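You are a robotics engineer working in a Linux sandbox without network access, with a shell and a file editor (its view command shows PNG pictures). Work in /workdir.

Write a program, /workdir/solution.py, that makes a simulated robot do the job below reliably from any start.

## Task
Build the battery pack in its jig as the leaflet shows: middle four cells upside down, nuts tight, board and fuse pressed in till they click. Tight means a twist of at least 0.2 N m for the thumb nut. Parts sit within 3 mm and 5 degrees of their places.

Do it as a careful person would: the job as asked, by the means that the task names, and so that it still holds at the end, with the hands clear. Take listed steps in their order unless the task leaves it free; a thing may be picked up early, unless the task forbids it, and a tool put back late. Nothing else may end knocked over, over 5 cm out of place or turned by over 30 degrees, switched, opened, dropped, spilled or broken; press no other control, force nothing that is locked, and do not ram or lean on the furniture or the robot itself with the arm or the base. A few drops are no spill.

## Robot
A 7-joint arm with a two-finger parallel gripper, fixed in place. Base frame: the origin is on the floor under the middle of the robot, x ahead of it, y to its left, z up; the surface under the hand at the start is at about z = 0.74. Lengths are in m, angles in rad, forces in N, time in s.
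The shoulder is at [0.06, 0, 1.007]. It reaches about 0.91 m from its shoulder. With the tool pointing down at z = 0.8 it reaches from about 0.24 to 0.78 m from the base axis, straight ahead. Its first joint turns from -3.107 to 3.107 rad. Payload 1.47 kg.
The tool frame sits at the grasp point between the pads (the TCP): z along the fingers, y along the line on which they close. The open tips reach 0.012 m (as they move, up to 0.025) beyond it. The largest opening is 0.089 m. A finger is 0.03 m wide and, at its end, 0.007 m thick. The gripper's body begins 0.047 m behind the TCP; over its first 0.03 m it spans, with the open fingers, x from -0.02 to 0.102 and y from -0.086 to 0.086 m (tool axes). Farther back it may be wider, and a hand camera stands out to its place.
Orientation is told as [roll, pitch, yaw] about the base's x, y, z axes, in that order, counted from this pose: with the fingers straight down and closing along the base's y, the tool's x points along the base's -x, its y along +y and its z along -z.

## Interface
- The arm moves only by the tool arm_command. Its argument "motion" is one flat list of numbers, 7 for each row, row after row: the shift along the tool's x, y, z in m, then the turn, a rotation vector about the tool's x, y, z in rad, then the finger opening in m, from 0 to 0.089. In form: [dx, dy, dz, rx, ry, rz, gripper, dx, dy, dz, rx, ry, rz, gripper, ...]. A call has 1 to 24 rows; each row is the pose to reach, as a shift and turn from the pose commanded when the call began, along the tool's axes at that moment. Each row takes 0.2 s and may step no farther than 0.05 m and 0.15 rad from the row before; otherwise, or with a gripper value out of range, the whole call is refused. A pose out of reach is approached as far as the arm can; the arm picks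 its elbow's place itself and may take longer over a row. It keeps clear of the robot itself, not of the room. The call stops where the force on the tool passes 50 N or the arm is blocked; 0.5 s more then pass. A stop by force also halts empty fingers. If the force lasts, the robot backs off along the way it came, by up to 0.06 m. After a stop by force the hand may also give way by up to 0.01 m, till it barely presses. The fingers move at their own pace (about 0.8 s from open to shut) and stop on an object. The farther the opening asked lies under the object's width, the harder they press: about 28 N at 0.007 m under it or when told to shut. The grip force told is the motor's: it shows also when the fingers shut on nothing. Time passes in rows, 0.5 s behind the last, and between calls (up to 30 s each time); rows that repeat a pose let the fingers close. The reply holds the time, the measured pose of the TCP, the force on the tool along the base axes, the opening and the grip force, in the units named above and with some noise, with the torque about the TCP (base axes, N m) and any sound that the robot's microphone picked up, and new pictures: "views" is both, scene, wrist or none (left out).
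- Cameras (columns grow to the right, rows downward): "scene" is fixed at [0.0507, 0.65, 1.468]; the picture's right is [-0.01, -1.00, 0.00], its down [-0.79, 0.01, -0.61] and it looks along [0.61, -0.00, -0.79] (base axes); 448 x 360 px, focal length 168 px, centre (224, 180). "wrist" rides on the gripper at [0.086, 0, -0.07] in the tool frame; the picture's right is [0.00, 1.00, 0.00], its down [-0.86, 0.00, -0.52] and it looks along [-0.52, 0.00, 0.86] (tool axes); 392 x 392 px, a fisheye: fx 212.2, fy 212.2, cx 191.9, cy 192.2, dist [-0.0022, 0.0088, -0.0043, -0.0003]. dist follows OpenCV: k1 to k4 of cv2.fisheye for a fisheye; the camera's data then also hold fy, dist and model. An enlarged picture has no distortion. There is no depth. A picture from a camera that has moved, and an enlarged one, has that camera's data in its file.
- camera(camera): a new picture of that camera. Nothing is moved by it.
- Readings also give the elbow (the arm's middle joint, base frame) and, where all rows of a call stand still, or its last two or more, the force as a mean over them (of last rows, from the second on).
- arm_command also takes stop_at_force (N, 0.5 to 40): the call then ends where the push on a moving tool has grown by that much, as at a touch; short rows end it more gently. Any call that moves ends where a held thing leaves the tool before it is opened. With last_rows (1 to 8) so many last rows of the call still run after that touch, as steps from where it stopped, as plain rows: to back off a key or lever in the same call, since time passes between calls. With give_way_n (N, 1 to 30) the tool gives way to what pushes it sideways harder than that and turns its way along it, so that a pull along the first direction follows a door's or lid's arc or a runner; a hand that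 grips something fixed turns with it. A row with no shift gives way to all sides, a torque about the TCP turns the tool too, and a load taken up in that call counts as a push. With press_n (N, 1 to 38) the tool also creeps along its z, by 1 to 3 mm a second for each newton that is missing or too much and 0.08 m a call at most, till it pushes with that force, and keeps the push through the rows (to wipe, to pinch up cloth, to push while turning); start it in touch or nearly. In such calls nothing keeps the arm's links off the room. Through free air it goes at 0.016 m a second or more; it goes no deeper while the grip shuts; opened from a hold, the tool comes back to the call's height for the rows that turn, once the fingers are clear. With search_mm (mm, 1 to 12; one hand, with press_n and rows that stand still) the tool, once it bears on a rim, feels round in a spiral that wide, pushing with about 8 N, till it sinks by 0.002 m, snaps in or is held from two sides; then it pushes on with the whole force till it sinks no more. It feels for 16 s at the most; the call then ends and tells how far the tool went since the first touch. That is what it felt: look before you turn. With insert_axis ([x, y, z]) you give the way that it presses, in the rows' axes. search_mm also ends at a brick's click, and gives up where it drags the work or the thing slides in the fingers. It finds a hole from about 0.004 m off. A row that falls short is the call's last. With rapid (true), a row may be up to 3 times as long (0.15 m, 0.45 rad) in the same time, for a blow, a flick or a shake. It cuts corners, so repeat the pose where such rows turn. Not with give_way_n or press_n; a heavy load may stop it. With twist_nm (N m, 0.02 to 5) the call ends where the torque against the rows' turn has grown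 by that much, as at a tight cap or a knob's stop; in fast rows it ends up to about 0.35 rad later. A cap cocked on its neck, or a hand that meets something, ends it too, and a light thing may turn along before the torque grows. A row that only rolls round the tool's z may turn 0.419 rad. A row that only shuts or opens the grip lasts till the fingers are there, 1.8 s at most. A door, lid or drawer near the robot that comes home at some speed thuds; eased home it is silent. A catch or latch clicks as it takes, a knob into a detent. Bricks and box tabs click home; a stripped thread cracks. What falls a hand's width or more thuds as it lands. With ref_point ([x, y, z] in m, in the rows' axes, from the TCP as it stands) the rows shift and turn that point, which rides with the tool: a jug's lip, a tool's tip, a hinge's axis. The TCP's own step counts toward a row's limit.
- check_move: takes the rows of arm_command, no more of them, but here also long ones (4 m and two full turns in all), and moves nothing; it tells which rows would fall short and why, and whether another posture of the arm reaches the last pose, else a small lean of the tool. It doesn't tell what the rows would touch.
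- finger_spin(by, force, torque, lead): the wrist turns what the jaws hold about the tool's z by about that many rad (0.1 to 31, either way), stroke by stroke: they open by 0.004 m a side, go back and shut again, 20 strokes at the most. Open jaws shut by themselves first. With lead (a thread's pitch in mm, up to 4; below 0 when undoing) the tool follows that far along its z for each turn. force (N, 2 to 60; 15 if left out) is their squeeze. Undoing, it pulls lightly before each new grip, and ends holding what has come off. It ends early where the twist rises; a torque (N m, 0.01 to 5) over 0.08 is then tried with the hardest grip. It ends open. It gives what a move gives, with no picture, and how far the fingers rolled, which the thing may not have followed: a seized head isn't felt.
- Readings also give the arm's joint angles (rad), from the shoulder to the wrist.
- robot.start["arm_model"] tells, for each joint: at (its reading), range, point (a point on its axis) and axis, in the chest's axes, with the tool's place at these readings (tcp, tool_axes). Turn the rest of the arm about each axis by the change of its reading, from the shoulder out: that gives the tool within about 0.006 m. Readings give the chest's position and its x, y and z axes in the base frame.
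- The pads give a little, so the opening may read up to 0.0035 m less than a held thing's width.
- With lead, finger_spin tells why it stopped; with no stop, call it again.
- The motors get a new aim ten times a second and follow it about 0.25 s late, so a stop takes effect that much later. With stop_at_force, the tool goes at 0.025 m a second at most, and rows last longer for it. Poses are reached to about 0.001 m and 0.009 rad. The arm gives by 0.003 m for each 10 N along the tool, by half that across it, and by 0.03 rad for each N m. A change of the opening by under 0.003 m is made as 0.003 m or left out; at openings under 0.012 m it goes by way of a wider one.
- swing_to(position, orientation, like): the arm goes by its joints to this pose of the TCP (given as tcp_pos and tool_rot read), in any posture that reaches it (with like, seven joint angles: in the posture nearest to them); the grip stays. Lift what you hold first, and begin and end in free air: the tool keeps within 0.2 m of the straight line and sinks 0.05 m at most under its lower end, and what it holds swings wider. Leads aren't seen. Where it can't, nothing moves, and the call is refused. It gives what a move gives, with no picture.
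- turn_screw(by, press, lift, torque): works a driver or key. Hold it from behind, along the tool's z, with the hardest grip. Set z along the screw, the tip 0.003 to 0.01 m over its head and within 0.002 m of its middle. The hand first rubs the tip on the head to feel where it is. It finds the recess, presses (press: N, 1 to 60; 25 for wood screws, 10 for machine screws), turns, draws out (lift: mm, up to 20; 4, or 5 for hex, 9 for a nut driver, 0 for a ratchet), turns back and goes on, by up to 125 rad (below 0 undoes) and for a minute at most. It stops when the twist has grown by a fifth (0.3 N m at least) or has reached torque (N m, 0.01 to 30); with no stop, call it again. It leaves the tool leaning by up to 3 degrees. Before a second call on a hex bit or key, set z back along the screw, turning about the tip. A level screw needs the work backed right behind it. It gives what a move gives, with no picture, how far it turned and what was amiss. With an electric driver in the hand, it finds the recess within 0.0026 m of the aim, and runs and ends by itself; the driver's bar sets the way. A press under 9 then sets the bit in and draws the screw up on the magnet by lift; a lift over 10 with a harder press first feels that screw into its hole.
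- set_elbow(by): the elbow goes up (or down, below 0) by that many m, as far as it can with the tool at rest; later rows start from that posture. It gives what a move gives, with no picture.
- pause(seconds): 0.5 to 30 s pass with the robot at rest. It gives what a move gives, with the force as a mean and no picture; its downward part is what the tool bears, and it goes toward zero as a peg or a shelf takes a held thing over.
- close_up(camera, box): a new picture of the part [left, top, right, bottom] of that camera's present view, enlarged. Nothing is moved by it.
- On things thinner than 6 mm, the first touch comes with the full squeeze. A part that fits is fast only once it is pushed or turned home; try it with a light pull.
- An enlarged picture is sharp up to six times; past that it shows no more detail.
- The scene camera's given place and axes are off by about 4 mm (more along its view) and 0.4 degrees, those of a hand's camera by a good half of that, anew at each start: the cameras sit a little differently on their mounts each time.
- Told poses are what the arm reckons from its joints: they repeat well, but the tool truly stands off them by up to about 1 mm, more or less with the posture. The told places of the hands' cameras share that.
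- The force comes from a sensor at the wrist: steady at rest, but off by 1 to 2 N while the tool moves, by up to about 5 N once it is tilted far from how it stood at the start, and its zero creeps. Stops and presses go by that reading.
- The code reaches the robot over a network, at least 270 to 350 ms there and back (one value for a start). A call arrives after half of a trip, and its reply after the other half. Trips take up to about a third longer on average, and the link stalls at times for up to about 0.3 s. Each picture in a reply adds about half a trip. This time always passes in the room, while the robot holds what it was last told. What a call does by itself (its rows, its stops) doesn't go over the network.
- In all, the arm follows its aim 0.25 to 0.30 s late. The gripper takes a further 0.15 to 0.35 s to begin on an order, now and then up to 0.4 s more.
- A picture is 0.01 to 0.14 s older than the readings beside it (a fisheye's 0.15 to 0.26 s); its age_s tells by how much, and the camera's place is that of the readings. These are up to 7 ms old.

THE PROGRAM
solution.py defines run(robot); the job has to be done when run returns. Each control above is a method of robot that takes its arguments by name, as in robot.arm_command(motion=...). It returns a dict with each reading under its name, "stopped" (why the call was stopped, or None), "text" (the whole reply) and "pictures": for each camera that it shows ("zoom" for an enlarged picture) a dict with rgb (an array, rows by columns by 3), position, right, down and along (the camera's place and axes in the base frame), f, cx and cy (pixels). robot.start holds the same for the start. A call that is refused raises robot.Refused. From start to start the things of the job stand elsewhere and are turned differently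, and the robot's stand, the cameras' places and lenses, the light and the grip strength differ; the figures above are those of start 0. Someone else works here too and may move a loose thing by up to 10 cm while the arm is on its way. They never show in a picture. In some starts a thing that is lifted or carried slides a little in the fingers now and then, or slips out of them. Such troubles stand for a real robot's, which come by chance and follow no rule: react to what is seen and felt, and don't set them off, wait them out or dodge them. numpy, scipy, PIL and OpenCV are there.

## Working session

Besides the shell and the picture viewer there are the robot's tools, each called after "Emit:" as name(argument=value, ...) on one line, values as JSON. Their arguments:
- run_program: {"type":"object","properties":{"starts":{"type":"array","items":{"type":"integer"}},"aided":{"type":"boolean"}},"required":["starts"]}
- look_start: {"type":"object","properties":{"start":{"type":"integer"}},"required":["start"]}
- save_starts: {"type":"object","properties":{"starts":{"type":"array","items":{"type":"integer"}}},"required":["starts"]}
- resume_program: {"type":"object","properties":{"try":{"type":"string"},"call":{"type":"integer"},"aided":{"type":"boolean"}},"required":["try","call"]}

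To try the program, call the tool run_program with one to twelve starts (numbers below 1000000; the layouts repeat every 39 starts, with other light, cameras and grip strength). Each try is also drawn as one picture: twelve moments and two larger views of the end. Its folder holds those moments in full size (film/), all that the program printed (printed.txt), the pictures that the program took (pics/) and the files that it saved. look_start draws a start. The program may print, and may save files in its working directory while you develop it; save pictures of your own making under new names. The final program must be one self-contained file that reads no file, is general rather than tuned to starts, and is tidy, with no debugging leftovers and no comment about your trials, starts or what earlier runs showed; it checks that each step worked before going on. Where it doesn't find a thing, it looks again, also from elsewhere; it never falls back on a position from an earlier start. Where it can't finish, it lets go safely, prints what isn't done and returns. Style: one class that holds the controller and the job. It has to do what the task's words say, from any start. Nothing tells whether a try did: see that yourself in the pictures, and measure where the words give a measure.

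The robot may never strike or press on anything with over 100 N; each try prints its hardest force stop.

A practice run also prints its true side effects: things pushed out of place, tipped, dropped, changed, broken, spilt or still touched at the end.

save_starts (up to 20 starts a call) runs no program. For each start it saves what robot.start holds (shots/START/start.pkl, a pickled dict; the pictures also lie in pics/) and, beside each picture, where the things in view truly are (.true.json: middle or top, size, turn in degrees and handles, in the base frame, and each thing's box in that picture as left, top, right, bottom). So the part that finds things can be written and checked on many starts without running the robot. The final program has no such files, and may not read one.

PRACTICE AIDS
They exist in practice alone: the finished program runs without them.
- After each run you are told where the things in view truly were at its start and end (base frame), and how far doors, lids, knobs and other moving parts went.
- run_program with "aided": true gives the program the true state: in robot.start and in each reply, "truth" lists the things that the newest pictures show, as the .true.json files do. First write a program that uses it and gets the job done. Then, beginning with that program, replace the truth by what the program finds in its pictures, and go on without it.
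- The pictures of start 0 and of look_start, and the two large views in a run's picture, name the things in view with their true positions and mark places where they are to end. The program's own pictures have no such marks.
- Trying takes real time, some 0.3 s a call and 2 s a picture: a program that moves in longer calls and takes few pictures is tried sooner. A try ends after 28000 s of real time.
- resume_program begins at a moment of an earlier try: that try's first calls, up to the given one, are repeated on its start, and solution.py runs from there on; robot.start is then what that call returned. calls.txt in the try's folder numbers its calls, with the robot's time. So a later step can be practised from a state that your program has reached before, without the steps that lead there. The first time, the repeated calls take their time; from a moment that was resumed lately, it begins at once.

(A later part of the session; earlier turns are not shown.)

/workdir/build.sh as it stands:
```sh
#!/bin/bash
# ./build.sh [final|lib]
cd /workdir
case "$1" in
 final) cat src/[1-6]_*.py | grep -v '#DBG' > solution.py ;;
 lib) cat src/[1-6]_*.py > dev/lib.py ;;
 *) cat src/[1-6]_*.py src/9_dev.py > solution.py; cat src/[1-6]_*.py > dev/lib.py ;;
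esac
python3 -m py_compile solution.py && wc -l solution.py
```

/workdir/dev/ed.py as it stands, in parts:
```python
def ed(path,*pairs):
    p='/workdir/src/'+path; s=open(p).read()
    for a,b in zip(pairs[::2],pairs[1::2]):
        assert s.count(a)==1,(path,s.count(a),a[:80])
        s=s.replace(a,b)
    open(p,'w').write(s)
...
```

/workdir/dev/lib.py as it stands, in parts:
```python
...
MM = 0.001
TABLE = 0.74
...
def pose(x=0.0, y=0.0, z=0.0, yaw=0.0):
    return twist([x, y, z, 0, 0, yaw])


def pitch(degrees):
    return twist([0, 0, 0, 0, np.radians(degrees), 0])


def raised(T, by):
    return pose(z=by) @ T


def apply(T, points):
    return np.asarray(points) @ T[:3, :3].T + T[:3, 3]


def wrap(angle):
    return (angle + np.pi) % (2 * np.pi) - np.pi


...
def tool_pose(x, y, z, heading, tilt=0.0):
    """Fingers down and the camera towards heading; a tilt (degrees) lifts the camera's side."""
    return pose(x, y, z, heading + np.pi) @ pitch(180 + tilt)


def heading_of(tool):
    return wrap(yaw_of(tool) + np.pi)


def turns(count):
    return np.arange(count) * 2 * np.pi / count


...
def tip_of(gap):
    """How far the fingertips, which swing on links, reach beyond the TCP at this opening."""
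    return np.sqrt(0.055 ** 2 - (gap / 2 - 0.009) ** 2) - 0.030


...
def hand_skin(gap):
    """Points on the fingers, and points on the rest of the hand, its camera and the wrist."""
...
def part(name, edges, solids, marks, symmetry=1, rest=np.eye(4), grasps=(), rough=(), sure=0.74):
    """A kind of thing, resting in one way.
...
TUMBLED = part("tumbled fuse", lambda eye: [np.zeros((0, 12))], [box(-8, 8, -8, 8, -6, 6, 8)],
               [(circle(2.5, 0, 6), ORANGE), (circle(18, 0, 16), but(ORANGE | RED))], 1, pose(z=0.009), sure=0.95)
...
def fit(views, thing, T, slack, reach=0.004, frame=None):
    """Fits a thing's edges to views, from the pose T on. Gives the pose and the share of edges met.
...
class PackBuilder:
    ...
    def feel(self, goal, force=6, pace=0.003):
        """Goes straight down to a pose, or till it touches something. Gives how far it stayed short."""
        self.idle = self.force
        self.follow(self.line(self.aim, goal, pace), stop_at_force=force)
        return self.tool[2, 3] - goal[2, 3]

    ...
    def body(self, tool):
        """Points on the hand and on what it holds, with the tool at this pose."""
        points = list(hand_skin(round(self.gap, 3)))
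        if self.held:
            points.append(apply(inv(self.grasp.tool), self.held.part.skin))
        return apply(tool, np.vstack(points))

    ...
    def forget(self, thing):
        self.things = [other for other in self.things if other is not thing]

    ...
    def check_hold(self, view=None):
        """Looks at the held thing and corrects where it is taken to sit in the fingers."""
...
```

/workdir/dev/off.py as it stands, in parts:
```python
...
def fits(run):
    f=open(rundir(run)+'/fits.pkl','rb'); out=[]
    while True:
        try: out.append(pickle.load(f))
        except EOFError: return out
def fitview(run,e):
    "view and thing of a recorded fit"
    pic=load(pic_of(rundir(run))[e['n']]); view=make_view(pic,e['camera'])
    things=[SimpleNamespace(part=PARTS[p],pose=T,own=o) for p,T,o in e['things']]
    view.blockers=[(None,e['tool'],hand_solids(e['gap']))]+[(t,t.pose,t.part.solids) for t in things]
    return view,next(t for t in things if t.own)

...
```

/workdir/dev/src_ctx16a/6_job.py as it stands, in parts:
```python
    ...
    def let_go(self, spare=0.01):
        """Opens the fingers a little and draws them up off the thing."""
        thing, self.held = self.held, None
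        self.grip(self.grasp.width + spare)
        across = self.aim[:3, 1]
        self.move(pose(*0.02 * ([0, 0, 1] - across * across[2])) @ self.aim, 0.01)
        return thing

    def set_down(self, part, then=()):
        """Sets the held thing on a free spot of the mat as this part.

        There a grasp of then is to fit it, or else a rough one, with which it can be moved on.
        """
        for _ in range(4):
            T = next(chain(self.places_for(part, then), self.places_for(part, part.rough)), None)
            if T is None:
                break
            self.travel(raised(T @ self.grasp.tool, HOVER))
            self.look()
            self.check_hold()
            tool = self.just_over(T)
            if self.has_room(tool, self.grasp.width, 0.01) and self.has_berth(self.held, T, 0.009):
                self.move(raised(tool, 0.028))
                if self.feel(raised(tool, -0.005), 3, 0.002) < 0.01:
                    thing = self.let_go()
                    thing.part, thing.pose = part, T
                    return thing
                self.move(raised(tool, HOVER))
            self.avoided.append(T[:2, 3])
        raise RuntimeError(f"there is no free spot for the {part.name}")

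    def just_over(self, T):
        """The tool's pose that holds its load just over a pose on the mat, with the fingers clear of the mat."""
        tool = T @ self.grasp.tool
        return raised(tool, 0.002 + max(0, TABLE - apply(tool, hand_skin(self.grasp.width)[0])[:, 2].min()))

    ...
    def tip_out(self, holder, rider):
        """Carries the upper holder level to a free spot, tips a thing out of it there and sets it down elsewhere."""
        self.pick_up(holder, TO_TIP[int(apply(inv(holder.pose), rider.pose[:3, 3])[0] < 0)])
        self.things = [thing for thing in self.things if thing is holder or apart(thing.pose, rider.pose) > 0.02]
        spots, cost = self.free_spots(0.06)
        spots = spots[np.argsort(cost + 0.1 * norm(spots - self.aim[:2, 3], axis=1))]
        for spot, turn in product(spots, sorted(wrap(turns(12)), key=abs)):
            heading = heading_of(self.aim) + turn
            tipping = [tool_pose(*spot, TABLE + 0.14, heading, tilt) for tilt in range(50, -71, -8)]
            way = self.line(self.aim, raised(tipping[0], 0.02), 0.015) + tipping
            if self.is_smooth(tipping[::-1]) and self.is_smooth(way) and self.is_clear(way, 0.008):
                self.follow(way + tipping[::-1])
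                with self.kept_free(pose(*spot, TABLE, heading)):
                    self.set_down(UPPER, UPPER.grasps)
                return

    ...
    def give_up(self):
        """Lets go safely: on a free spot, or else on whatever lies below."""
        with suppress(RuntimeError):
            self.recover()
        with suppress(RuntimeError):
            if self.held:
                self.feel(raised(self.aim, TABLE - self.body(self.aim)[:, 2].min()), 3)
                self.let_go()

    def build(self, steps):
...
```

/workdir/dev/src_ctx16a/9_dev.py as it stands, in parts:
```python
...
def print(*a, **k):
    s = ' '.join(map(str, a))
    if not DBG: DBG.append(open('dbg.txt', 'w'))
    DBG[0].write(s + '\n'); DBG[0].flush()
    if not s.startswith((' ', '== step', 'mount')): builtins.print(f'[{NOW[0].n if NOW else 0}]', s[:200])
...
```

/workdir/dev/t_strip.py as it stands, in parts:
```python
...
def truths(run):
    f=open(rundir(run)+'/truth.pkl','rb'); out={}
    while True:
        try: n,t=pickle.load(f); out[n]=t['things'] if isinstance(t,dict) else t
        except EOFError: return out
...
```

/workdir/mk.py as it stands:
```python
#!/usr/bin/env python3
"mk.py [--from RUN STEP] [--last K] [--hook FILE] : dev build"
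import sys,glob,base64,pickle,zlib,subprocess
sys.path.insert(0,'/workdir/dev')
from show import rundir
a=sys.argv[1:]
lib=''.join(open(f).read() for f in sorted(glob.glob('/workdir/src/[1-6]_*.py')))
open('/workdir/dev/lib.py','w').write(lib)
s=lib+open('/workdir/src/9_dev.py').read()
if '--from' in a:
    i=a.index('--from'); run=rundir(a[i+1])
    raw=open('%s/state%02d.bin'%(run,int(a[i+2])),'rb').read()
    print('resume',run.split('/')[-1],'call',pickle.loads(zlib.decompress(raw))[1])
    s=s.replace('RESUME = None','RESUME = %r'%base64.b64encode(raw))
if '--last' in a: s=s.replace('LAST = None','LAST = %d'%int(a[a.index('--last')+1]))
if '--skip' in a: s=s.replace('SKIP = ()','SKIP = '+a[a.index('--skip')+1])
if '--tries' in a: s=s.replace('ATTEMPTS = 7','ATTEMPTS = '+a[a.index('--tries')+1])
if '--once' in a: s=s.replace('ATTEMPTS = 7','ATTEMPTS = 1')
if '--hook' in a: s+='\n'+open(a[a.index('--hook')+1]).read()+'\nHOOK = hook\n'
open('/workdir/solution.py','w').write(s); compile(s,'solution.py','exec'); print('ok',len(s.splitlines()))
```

View /workdir/pics/a.png

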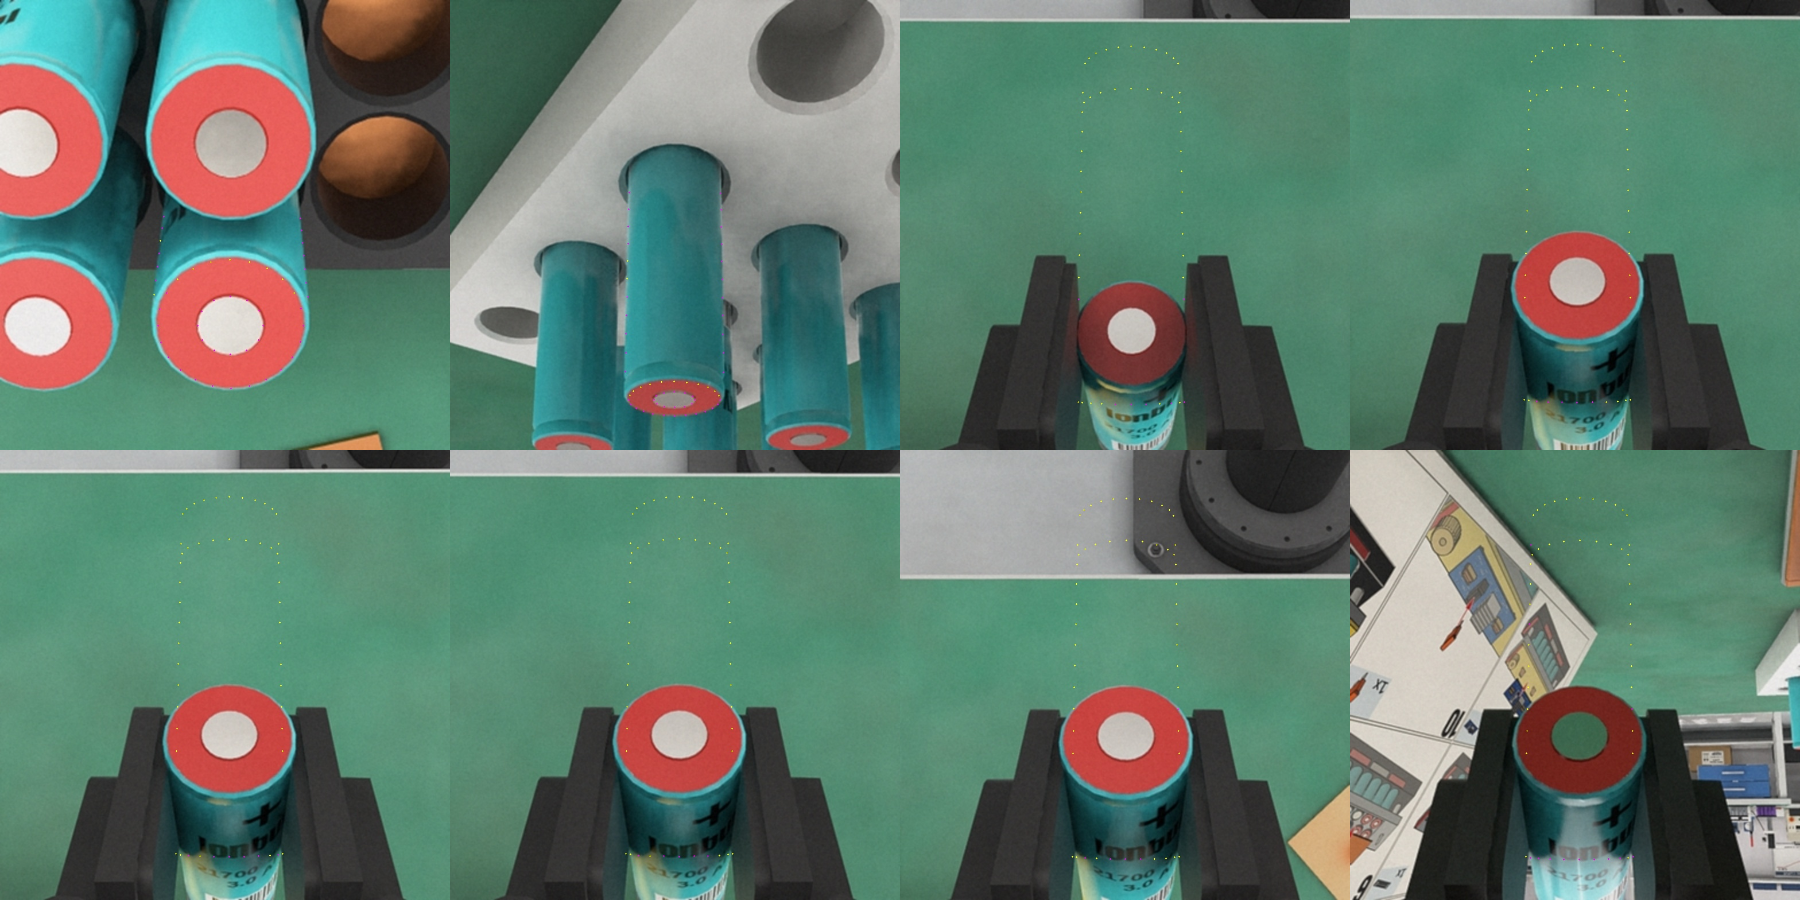

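```bash
cd /workdir/dev; grep -h "hold.*cell" ../runs/05[5-9]*/fits.txt ../runs/06*/fits.txt | grep -v upper | awk '{for(i=1;i<=NF;i++) if($i=="share") s=$(i+1); b=int(s*10); c[b]++} END{for(k=0;k<=10;k++) printf "%d:%d ",k,c[k]; print ""}'; grep -H "hold.*cell share 0.[0-4]" ../runs/*/fits.txt | grep -v upper | cut -c8-120 | grep -v 064_start214 | head -20; cat > t_swing.py <<'E'
from off import *
def search(view,th,held,pinch,turns_,shifts):
    R=[]
    for turn,s in product(turns_,shifts):
        g=pinch@pitch(turn)@inv(pinch)@held@pose(z=s)
        R.append((*fit([view],th,g,[0.003, 0.0005, 0.004, 0.03, 0.1, 0.01],0.004,pinch),turn,s))
    return sorted(R,key=lambda r:-r[1])
if __name__=='__main__':
  run='64.214'
  for e in fits(run):
    if e['tag']=='hold' and 'cell' in e['part'] and 205<e['n']<250:
        view,th=fitview(run,e); pinch=e['tool']@pose(z=tip_of(e['gap'])-0.006); t=time.time()
        R=search(view,th,e['before'],pinch,range(-135,136,15),(-0.008,0,0.008,0.016))
        print(e['n'],'%.1fs'%(time.time()-t),[(round(float(s),2),turn,sh,round(np.degrees(np.arccos(T[2,2]))),apply(T,[0,0,0.035]).round(3).tolist()) for T,s,turn,sh in R[:3]])
E
python3 t_swing.py; python3 - <<'E'
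from t_strip import *
T=truths('64.214')
for n in (209,217,224,237,243):
    print(n,[(t['centre'],t.get('tilt')) for t in T[n] if 'round' in t['name'] and t['centre'][2]>0.795])
E
```

```text
0:2 1:3 2:1 3:0 4:0 5:1 6:136 7:323 8:317 9:95 10:1 
/040_start130/fits.txt:  [174] hold cell share 0.42 change [ 0.3 -0.1 -1.4] [-1.  -2.1 -0. ] at [0.3936 0.4319 0.
/040_start130/fits.txt:  [294] hold lying cell share 0.26 change [-0.3 -0.  -0.2] [-0.   0.1  0. ] at [0.5003 0.1
/041_start125/fits.txt:  [307] hold lying cell share 0.30 change [0.1 0.1 0.1] [-0.  0.  0.] at [0.4136 0.3829 0.
/041_start125/fits.txt:  [311] hold lying cell share 0.49 change [ 0.1  0.  -0.5] [-1.1 -7.   0.1] at [0.6006 0.2
/041_start125/fits.txt:  [332] hold lying cell share 0.46 change [-0.4  0.1 -0.3] [-1.3  0.1  0.1] at [0.4142 0.3
/041_start125/fits.txt:  [336] hold lying cell share 0.42 change [-0. -0.  0.] [-0. -0.  0.] at [0.5998 0.2602 0.
/041_start125/fits.txt:  [357] hold lying cell share 0.45 change [ 0.3  0.1 -0.6] [-0.8 -6.1  0.1] at [0.4131 0.3
/041_start125/fits.txt:  [363] hold lying cell share 0.39 change [-0.  -0.  -0.1] [ 0. -0. -0.] at [0.0602 0.5206
/041_start125/fits.txt:  [387] hold lying cell share 0.41 change [2.7 0.2 5.6] [-1.2  7.3 -0. ] at [0.415  0.3826
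/041_start125/fits.txt:  [419] hold lying cell share 0.47 change [ 0.   0.1 -0.1] [-0.  0.  0.] at [0.5997 0.2599
/041_start125/fits.txt:  [459] hold lying cell share 0.30 change [-0.   0.1 -0.1] [-0.   0.1 -0. ] at [0.4141 0.3
/041_start125/fits.txt:  [463] hold lying cell share 0.47 change [-0.1  0.1 -0.8] [-1.2 -7.3  0.1] at [0.6012 0.2
/041_start125/fits.txt:  [484] hold lying cell share 0.45 change [ 1.2  0.2 -1.1] [-0.8 -7.4  0.1] at [0.4138 0.3
/046_start22/fits.txt:  [229] hold lying cell share 0.14 change [ 0.1 -0.1  0.1] [ 0.  0. -0.] at [0.4496 0.3486 
/046_start22/fits.txt:  [231] hold lying cell share 0.14 change [ 0.1 -0.   0.1] [ 0. -0. -0.] at [0.4499 0.3487 
/046_start22/fits.txt:  [236] hold lying cell share 0.09 change [0.1 0.  0.1] [-0.  0. -0.] at [0.0792 0.4813 0.8
/053_start14/fits.txt:  [370] hold lying cell share 0.36 change [ 0.2 -0.1 -0.4] [0.3 5.4 0.1] at [0.1205 0.4204 
/053_start18/fits.txt:  [72] hold lying cell share 0.43 change [-0.5 -0.  -0.5] [-0. -0.  0.] at [-0.0404  0.5997
/053_start24/fits.txt:  [188] hold lying cell share 0.44 change [-0.1  0.2 -0.3] [-0.  -0.1  0. ] at [0.0407 0.52
209 0.9s [(0.47, -120, 0, 30, [0.54, -0.236, 0.802]), (0.4, -105, -0.008, 13, [0.535, -0.236, 0.788]), (0.3, -105, 0, 12, [0.534, -0.236, 0.797])]
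217 0.9s [(0.67, 135, -0.008, 134, [0.538, -0.251, 0.848]), (0.65, -120, 0.008, 27, [0.531, -0.251, 0.81]), (0.6, 135, 0, 130, [0.538, -0.251, 0.841])]
224 0.9s [(0.76, -120, 0.008, 26, [0.531, -0.236, 0.809]), (0.6, 135, -0.008, 132, [0.539, -0.236, 0.847]), (0.6, 135, 0, 130, [0.539, -0.236, 0.841])]
231 0.9s [(0.67, 135, -0.008, 132, [0.539, -0.236, 0.847]), (0.6, 135, 0, 130, [0.538, -0.236, 0.842]), (0.58, -120, 0.016, 29, [0.532, -0.236, 0.813])]
237 0.9s [(0.67, 135, -0.008, 133, [0.529, -0.231, 0.922]), (0.6, 135, 0, 130, [0.528, -0.231, 0.916]), (0.54, -120, 0.016, 29, [0.523, -0.231, 0.889])]
243 0.9s [(0.72, 135, -0.008, 137, [0.731, -0.159, 0.873]), (0.52, 120, -0.008, 124, [0.73, -0.16, 0.867]), (0.5, -120, 0.016, 120, [0.739, -0.127, 0.868])]
209 []
217 [([0.53, -0.251, 0.807], 26)]
224 [([0.53, -0.236, 0.807], 25)]
237 [([0.521, -0.231, 0.882], 26)]
243 [([0.741, -0.121, 0.865], 116)]
```

```bash
cd /workdir/dev; cat > e.py <<'E'
from ed import ed
ed('6_job.py',
'''    def set_down(self, part, then=()):
''','''    def let_go_by_touch(self):
        """Lets go where the held thing, or else the hand, meets what lies below. It has to be sought anew."""
        lowest = apply(self.aim, np.vstack(hand_skin(round(self.gap, 3))))[:, 2].min()
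        self.feel(raised(self.aim, TABLE + MM - lowest), 3)
        self.lost = self.let_go()
        self.forget(self.lost)

    def set_down(self, part, then=()):
''',
'''            self.check_hold()
            tool = self.just_over(T)
''','''            if not self.check_hold() and part is not TUMBLED:
                self.let_go_by_touch()
                raise RuntimeError(f"the {part.name} has turned in the fingers")
            tool = self.just_over(T)
''',
'''                self.feel(raised(self.aim, TABLE - self.body(self.aim)[:, 2].min()), 3)
                self.let_go()
''','''                self.let_go_by_touch()
''',
'''        for spot, turn in product(spots, sorted(wrap(turns(12)), key=abs)):
            heading = heading_of(self.aim) + turn
            tipping = [tool_pose(*spot, TABLE + 0.14, heading, tilt) for tilt in range(50, -71, -8)]
''','''        tilts = range(50, -71, -8)
        height = TABLE + 0.012 - min(self.body(tool_pose(0, 0, 0, 0, tilt))[:, 2].min() for tilt in tilts)
        for spot, turn in product(spots, sorted(wrap(turns(12)), key=abs)):
            heading = heading_of(self.aim) + turn
            tipping = [tool_pose(*spot, height, heading, tilt) for tilt in tilts]
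''')
E
python3 e.py; cd ..; grep -H -E "hold (thumb nut share 0.([0-2]|3[0-5])|(fuse|circuit|clamp|upper).* share 0.([0-4]|50))" runs/05*/fits.txt runs/06*/fits.txt | cut -c6-110; grep -H "sits clamp lid share 0.6" runs/064*/fits.txt; ./mk.py --from 64.214 5 --last 6
```

```text
059_start63/fits.txt:  [120] hold upper cell holder share 0.41 change [-0.1  0.  -0. ] [-0. -0. -0.] at [
runs/064_start221/fits.txt:  [472] sits clamp lid share 0.63 change [-0.3  0.1  0.1] [0. 0. 0.] at [0.397  0.4518 0.8293] | vs clamp lid [ 1.  -0.2 -0.7] tilt 1
resume 064_start214 call 194
ok 2446
```

Emit:
resume_program(try="064_start214", call=194, aided=true)

```text
start 214: the program ran to its end; ended at 523 s after 117 calls; force stops 0; side effects: none; picture: runs/065_start214/film.png
truly, at the start (base frame, m): round cell middle [0.592, 0.309, 0.779], turned -168.0 degrees; round cell middle [0.586, 0.267, 0.779], turned -121.0 degrees; round cell middle [0.58, 0.225, 0.779], turned -74.0 degrees; round cell middle [0.574, 0.184, 0.779], turned -167.0 degrees; round cell middle [0.634, 0.303, 0.779], turned -120.0 degrees; round cell middle [0.628, 0.261, 0.779], turned -73.0 degrees; round cell middle [0.622, 0.219, 0.779], turned -166.0 degrees; round cell middle [0.616, 0.178, 0.779], turned -119.0 degrees; round cell middle [0.835, 0.239, 0.775], turned 161.0 degrees; round cell middle [0.669, 0.255, 0.779], turned -165.0 degrees; round cell middle [0.663, 0.213, 0.779], turned -118.0 degrees; round cell middle [0.657, 0.172, 0.779], turned -71.0 degrees; upper cell holder middle [0.494, -0.454, 0.747], turned 86.0 degrees; long copper strip middle [0.735, 0.065, 0.75], turned 103.0 degrees; short copper strip middle [0.532, -0.134, 0.75], turned 130.0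 degrees; clamp lid middle [0.6, -0.35, 0.76], turned -90.0 degrees
truly, at the end (base frame, m): round cell middle [0.592, 0.309, 0.779], turned -168.0 degrees; round cell middle [0.586, 0.267, 0.779], turned -121.0 degrees; round cell middle [0.58, 0.225, 0.779], turned -74.0 degrees; round cell middle [0.638, -0.022, 0.789], turned -169.0 degrees; round cell middle [0.634, 0.303, 0.779], turned -120.0 degrees; round cell middle [0.628, 0.261, 0.779], turned -73.0 degrees; round cell middle [0.637, -0.047, 0.789], turned -56.0 degrees; round cell middle [0.663, -0.023, 0.789], turned -125.0 degrees; round cell middle [0.663, 0.002, 0.789], turned 168.0 degrees; round cell middle [0.669, 0.255, 0.779], turned -165.0 degrees; round cell middle [0.663, -0.048, 0.789], turned 176.0 degrees; round cell middle [0.637, 0.003, 0.789], turned -79.0 degrees; upper cell holder middle [0.494, -0.454, 0.747], turned 86.0 degrees; long copper strip middle [0.532, -0.012, 0.75], turned 105.0 degrees; short copper strip middle [0.532, -0.134, 0.75], turned 130.0 degrees; clamp lid middle [0.6, -0.35, 0.76], turned -90.0 degrees
[212] cell 5: the lying cell has turned in the fingers
[310] == end call 310 t 522.5 cpu 18
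```

View /workdir/runs/064_start221/d0472_sits_0.jpg

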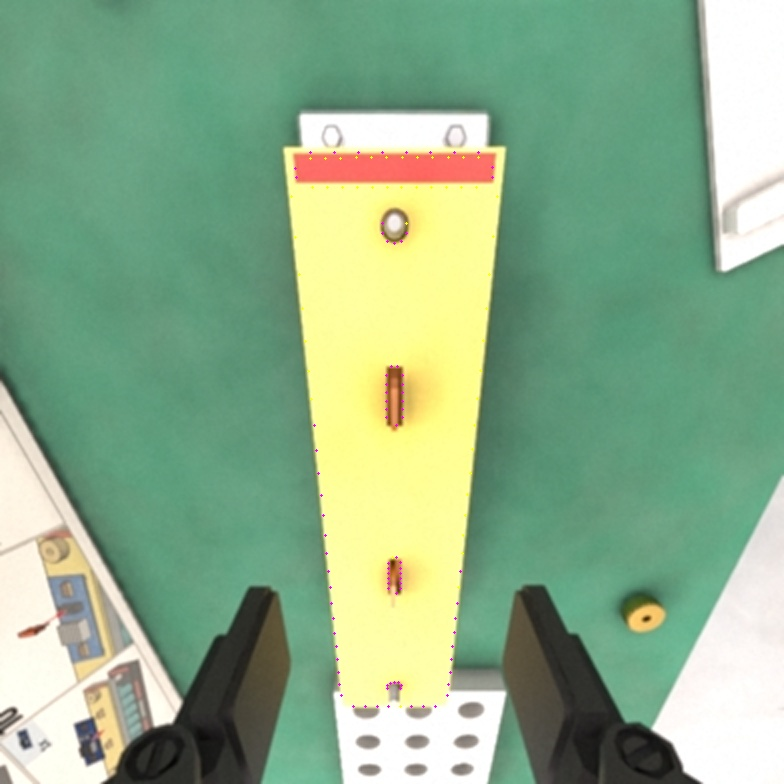

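```bash
cd /workdir; grep -vE "insert|push|plug" runs/065_start214/dbg.txt | cut -c1-200 | head -20; sed -n '/^209 /,/^213 /p' runs/065_start214/log.txt | sed -E "s/'joint angles.*//; s/'stopped': \".{200,400}\", 't'/stopped 't'/" | cut -c1-330; ./mk.py --from 64.219 13 --last 13
```

```text
== step 5 cell 5 call 194 t 0 cpu 1
  [209] hold cell share 0.11 change [0.1 0.  0.1] [-0.  0. -0.] at [ 0.4999 -0.2354  0.8106]
cell 5: the lying cell has turned in the fingers
== step 6 cell 6 call 266 t 433.3 cpu 12
  REFUSED 298 swing_to it found no way there; nothing moved
== end call 310 t 522.5 cpu 18
   cells 6
209 close_up {'camera': 'wrist', 'box': [121, 131, 258, 269]} -> {'2.63 times; it has an f, cx and cy of its own': ''}
210 arm_command {'stop_at_force': 3, 'rows': 21, 'last': [-0.044, 0.0, 0.0439, -0.0, -0.0, 0.0, 0.009]} -> {'stopped': "stopped in row 6: the force on the tool changed by as much as was asked; the commanded pose now lies on the row's line, as far along as the tool got", 't': 335.5, 'tcp_pos': [0.5362, -0.2359, 0.8197], 'tool_rot
211 arm_command {'rows': 1, 'last': [0.0, 0.0, 0.0, 0.0, -0.0, 0.0, 0.031]} -> {'t': 336.9, 'tcp_pos': [0.5362, -0.2359, 0.8197], 'tool_rot': [-0.003, 0.785, -0.002], 'contact_force': [-0.4, -0.7, -0.2], 'mean force': [-0.38, -0.68, -0.16], 'finger_gap': 0.0308, 'gripper_force': 0.0, 
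212 arm_command {'rows': 2, 'last': [0.0141, 0.0, -0.0141, 0.0, -0.0, 0.0, 0.031]} -> {'t': 338.2, 'tcp_pos': [0.5361, -0.2355, 0.8395], 'tool_rot': [-0.003, 0.785, -0.002], 'contact_force': [-0.5, -0.5, -1.0], 'finger_gap': 0.0308, 'gripper_force': 0.1, 
213 arm_command {'rows': 3, 'last': [0.051, 0.0043, -0.0384, 0.0, -0.0, 0.0, 0.031]} -> {'t': 339.6, 'tcp_pos': [0.5269, -0.2311, 0.9025], 'tool_rot': [-0.003, 0.785, -0.002], 'contact_force': [-1.1, -1.0, -0.6], 'finger_gap': 0.0308, 'gripper_force': 0.0, 
resume 064_start219 call 408
ok 2446
```

Emit:
resume_program(try="064_start219", call=408, aided=true)

```text
start 219: the program ran to its end; ended at 901 s after 74 calls; force stops 0; side effects: none; picture: runs/066_start219/film.png
truly, at the start (base frame, m): round cell middle [0.11, 0.615, 0.779], turned -124.0 degrees; round cell middle [0.135, 0.581, 0.779], turned -77.0 degrees; round cell middle [0.16, 0.547, 0.779], turned -30.0 degrees; round cell middle [0.185, 0.514, 0.779], turned -123.0 degrees; round cell middle [0.144, 0.64, 0.779], turned -76.0 degrees; round cell middle [0.169, 0.606, 0.779], turned -29.0 degrees; round cell middle [0.194, 0.572, 0.779], turned -122.0 degrees; round cell middle [0.219, 0.539, 0.779], turned -75.0 degrees; round cell middle [0.178, 0.665, 0.779], turned -28.0 degrees; round cell middle [0.203, 0.631, 0.779], turned -121.0 degrees; round cell middle [0.228, 0.597, 0.779], turned -74.0 degrees; round cell middle [0.228, 0.421, 0.775], turned -68.0 degrees; upper cell holder middle [0.486, 0.06, 0.747], turned 129.0 degrees; long copper strip middle [0.296, 0.273, 0.75], turned -55.0 degrees; short copper strip middle [0.35, 0.163, 0.75], turned 109.0 degrees; clamp lid middle [0.557, 0.17,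 0.76], turned -45.0 degrees
truly, at the end (base frame, m): round cell middle [0.431, 0.329, 0.789], turned -63.0 degrees; round cell middle [0.431, 0.364, 0.789], turned 45.0 degrees; round cell middle [0.378, 0.382, 0.789], turned -83.0 degrees; round cell middle [0.378, 0.418, 0.789], turned -109.0 degrees; round cell middle [0.449, 0.347, 0.789], turned -139.0 degrees; round cell middle [0.396, 0.365, 0.789], turned -101.0 degrees; round cell middle [0.396, 0.4, 0.789], turned 118.0 degrees; round cell middle [0.343, 0.417, 0.789], turned -75.0 degrees; round cell middle [0.414, 0.347, 0.789], turned -31.0 degrees; round cell middle [0.414, 0.382, 0.789], turned 53.0 degrees; round cell middle [0.361, 0.4, 0.789], turned -65.0 degrees; round cell middle [0.361, 0.435, 0.789], turned 2.0 degrees; upper cell holder middle [0.396, 0.382, 0.819], turned -45.0 degrees; long copper strip middle [0.296, 0.273, 0.75], turned -55.0 degrees; short copper strip middle [0.35, 0.163, 0.75], turned 109.0 degrees; clamp lid middle [0.557, 0.17, 0.76], turned -45.0 degrees
[451] upper cell holder: there is no room to take the fuse
[482] == end call 482 t 900.3 cpu 10
```

```bash
cd /workdir; grep -vE "insert|push|plug" runs/066_start219/dbg.txt | cut -c1-200 | head; sed -n '/^43[7-9] /,/^44[0-9] /p' runs/066_start219/log.txt | sed -E "s/'joint angles.*//" | cut -c1-260 | head -8; ./build.sh final; python3 -m pyflakes solution.py 2>&1 | head; awk 'length>120' solution.py | wc -l; grep -nE "DBG|debug|trace_\(|open\(|pickle|truth" solution.py | head; head -30 solution.py; cp solution.py dev/final_16a.py; rm -rf dev/src_ctx16a; cp -r src dev/src_ctx16a
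```

```text
== step 13 upper cell holder call 408 t 0 cpu 1
   tumbled 427 [[0.12, 0.588, 0.8, 0.53], [0.135, -0.808, 0.574, 0.019], [0.984, 0.039, -0.176, 0.754]] 0.0001839277549696469
upper cell holder: there is no room to take the fuse
  [482] sits upper cell holder share 0.96 change [-0.3  0.   0.2] [-0. -0.  0.] at [0.3958 0.3822 0.8201] | vs upper cell h [-0.2  0.2  1.1] tilt 0
== end call 482 t 900.3 cpu 10
   cells 0
437 arm_command {'rows': 1, 'last': [0.0, -0.0, -0.0, 0.0, -0.0, -0.0, 0.044]} -> {'t': 814.9, 'tcp_pos': [0.4824, 0.0656, 0.7667], 'tool_rot': [0.0, 0.873, 2.243], 'contact_force': [0.8, -0.7, 1.3], 'mean force': [0.51, -1.05, 1.1], 'finger_gap': 0.056, 'grip
438 arm_command {'rows': 4, 'last': [0.0192, 0.0, -0.0161, 0.0, -0.0, -0.0, 0.044]} -> {'t': 816.6, 'tcp_pos': [0.4817, 0.0652, 0.7915], 'tool_rot': [0.0, 0.873, 2.243], 'contact_force': [0.6, -0.9, -0.3], 'finger_gap': 0.056, 'gripper_force': 27.8, 
439 arm_command {'rows': 4, 'last': [0.0841, 0.0, -0.0706, 0.0, -0.0, -0.0, 0.044]} -> {'t': 818.2, 'tcp_pos': [0.4817, 0.0649, 0.902], 'tool_rot': [0.001, 0.873, 2.243], 'contact_force': [0.1, -1.1, -0.5], 'finger_gap': 0.056, 'gripper_force': 27.9, 
440 arm_command {'rows': 24, 'last': [0.0975, -0.0584, 0.1615, -0.1352, -1.2263, 0.5424, 0.044]} -> {'t': 824.8, 'tcp_pos': [0.644, -0.0437, 0.8728], 'tool_rot': [-0.004, -0.382, 1.719], 'contact_force': [-2.0, -0.9, -0.1], 'finger_gap': 0.056, 'gripper_force'
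2296 solution.py
python3.13: No module named pyflakes
0
"""Builds the battery pack in its jig, in the order of the leaflet.

The parts are found by colour in the wrist camera's pictures and then measured by fitting their
edges. Poses are 4 x 4 matrices in the base frame. A part's frame has z up as the part sits in the
pack, x towards the pack's red end and its origin in the middle of its foot.
"""
import re
from contextlib import contextmanager, suppress
from functools import lru_cache
from itertools import chain, product, takewhile
from types import SimpleNamespace

import cv2
import numpy as np
from numpy.linalg import inv, norm
from scipy.ndimage import gaussian_filter, map_coordinates
from scipy.spatial.transform import Rotation

MM = 0.001
TABLE = 0.74
OPEN = 0.089
FINGERS_DOWN = np.diag([-1.0, 1.0, -1.0])
STRAIGHT_ELBOW = 0.4
MAST = np.array([-0.11, 0.19])


# ---------------------------------------------------------------- geometry

def twist(v):
    """The pose that shifts by v[:3] and turns by the rotation vector v[3:]."""
```

```bash
cd /workdir && wc -l solution.py && cmp solution.py dev/final_16a.py && python3 -c "import ast;ast.parse(open('solution.py').read());print('ok')"
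```

```text
2296 solution.py
ok
```

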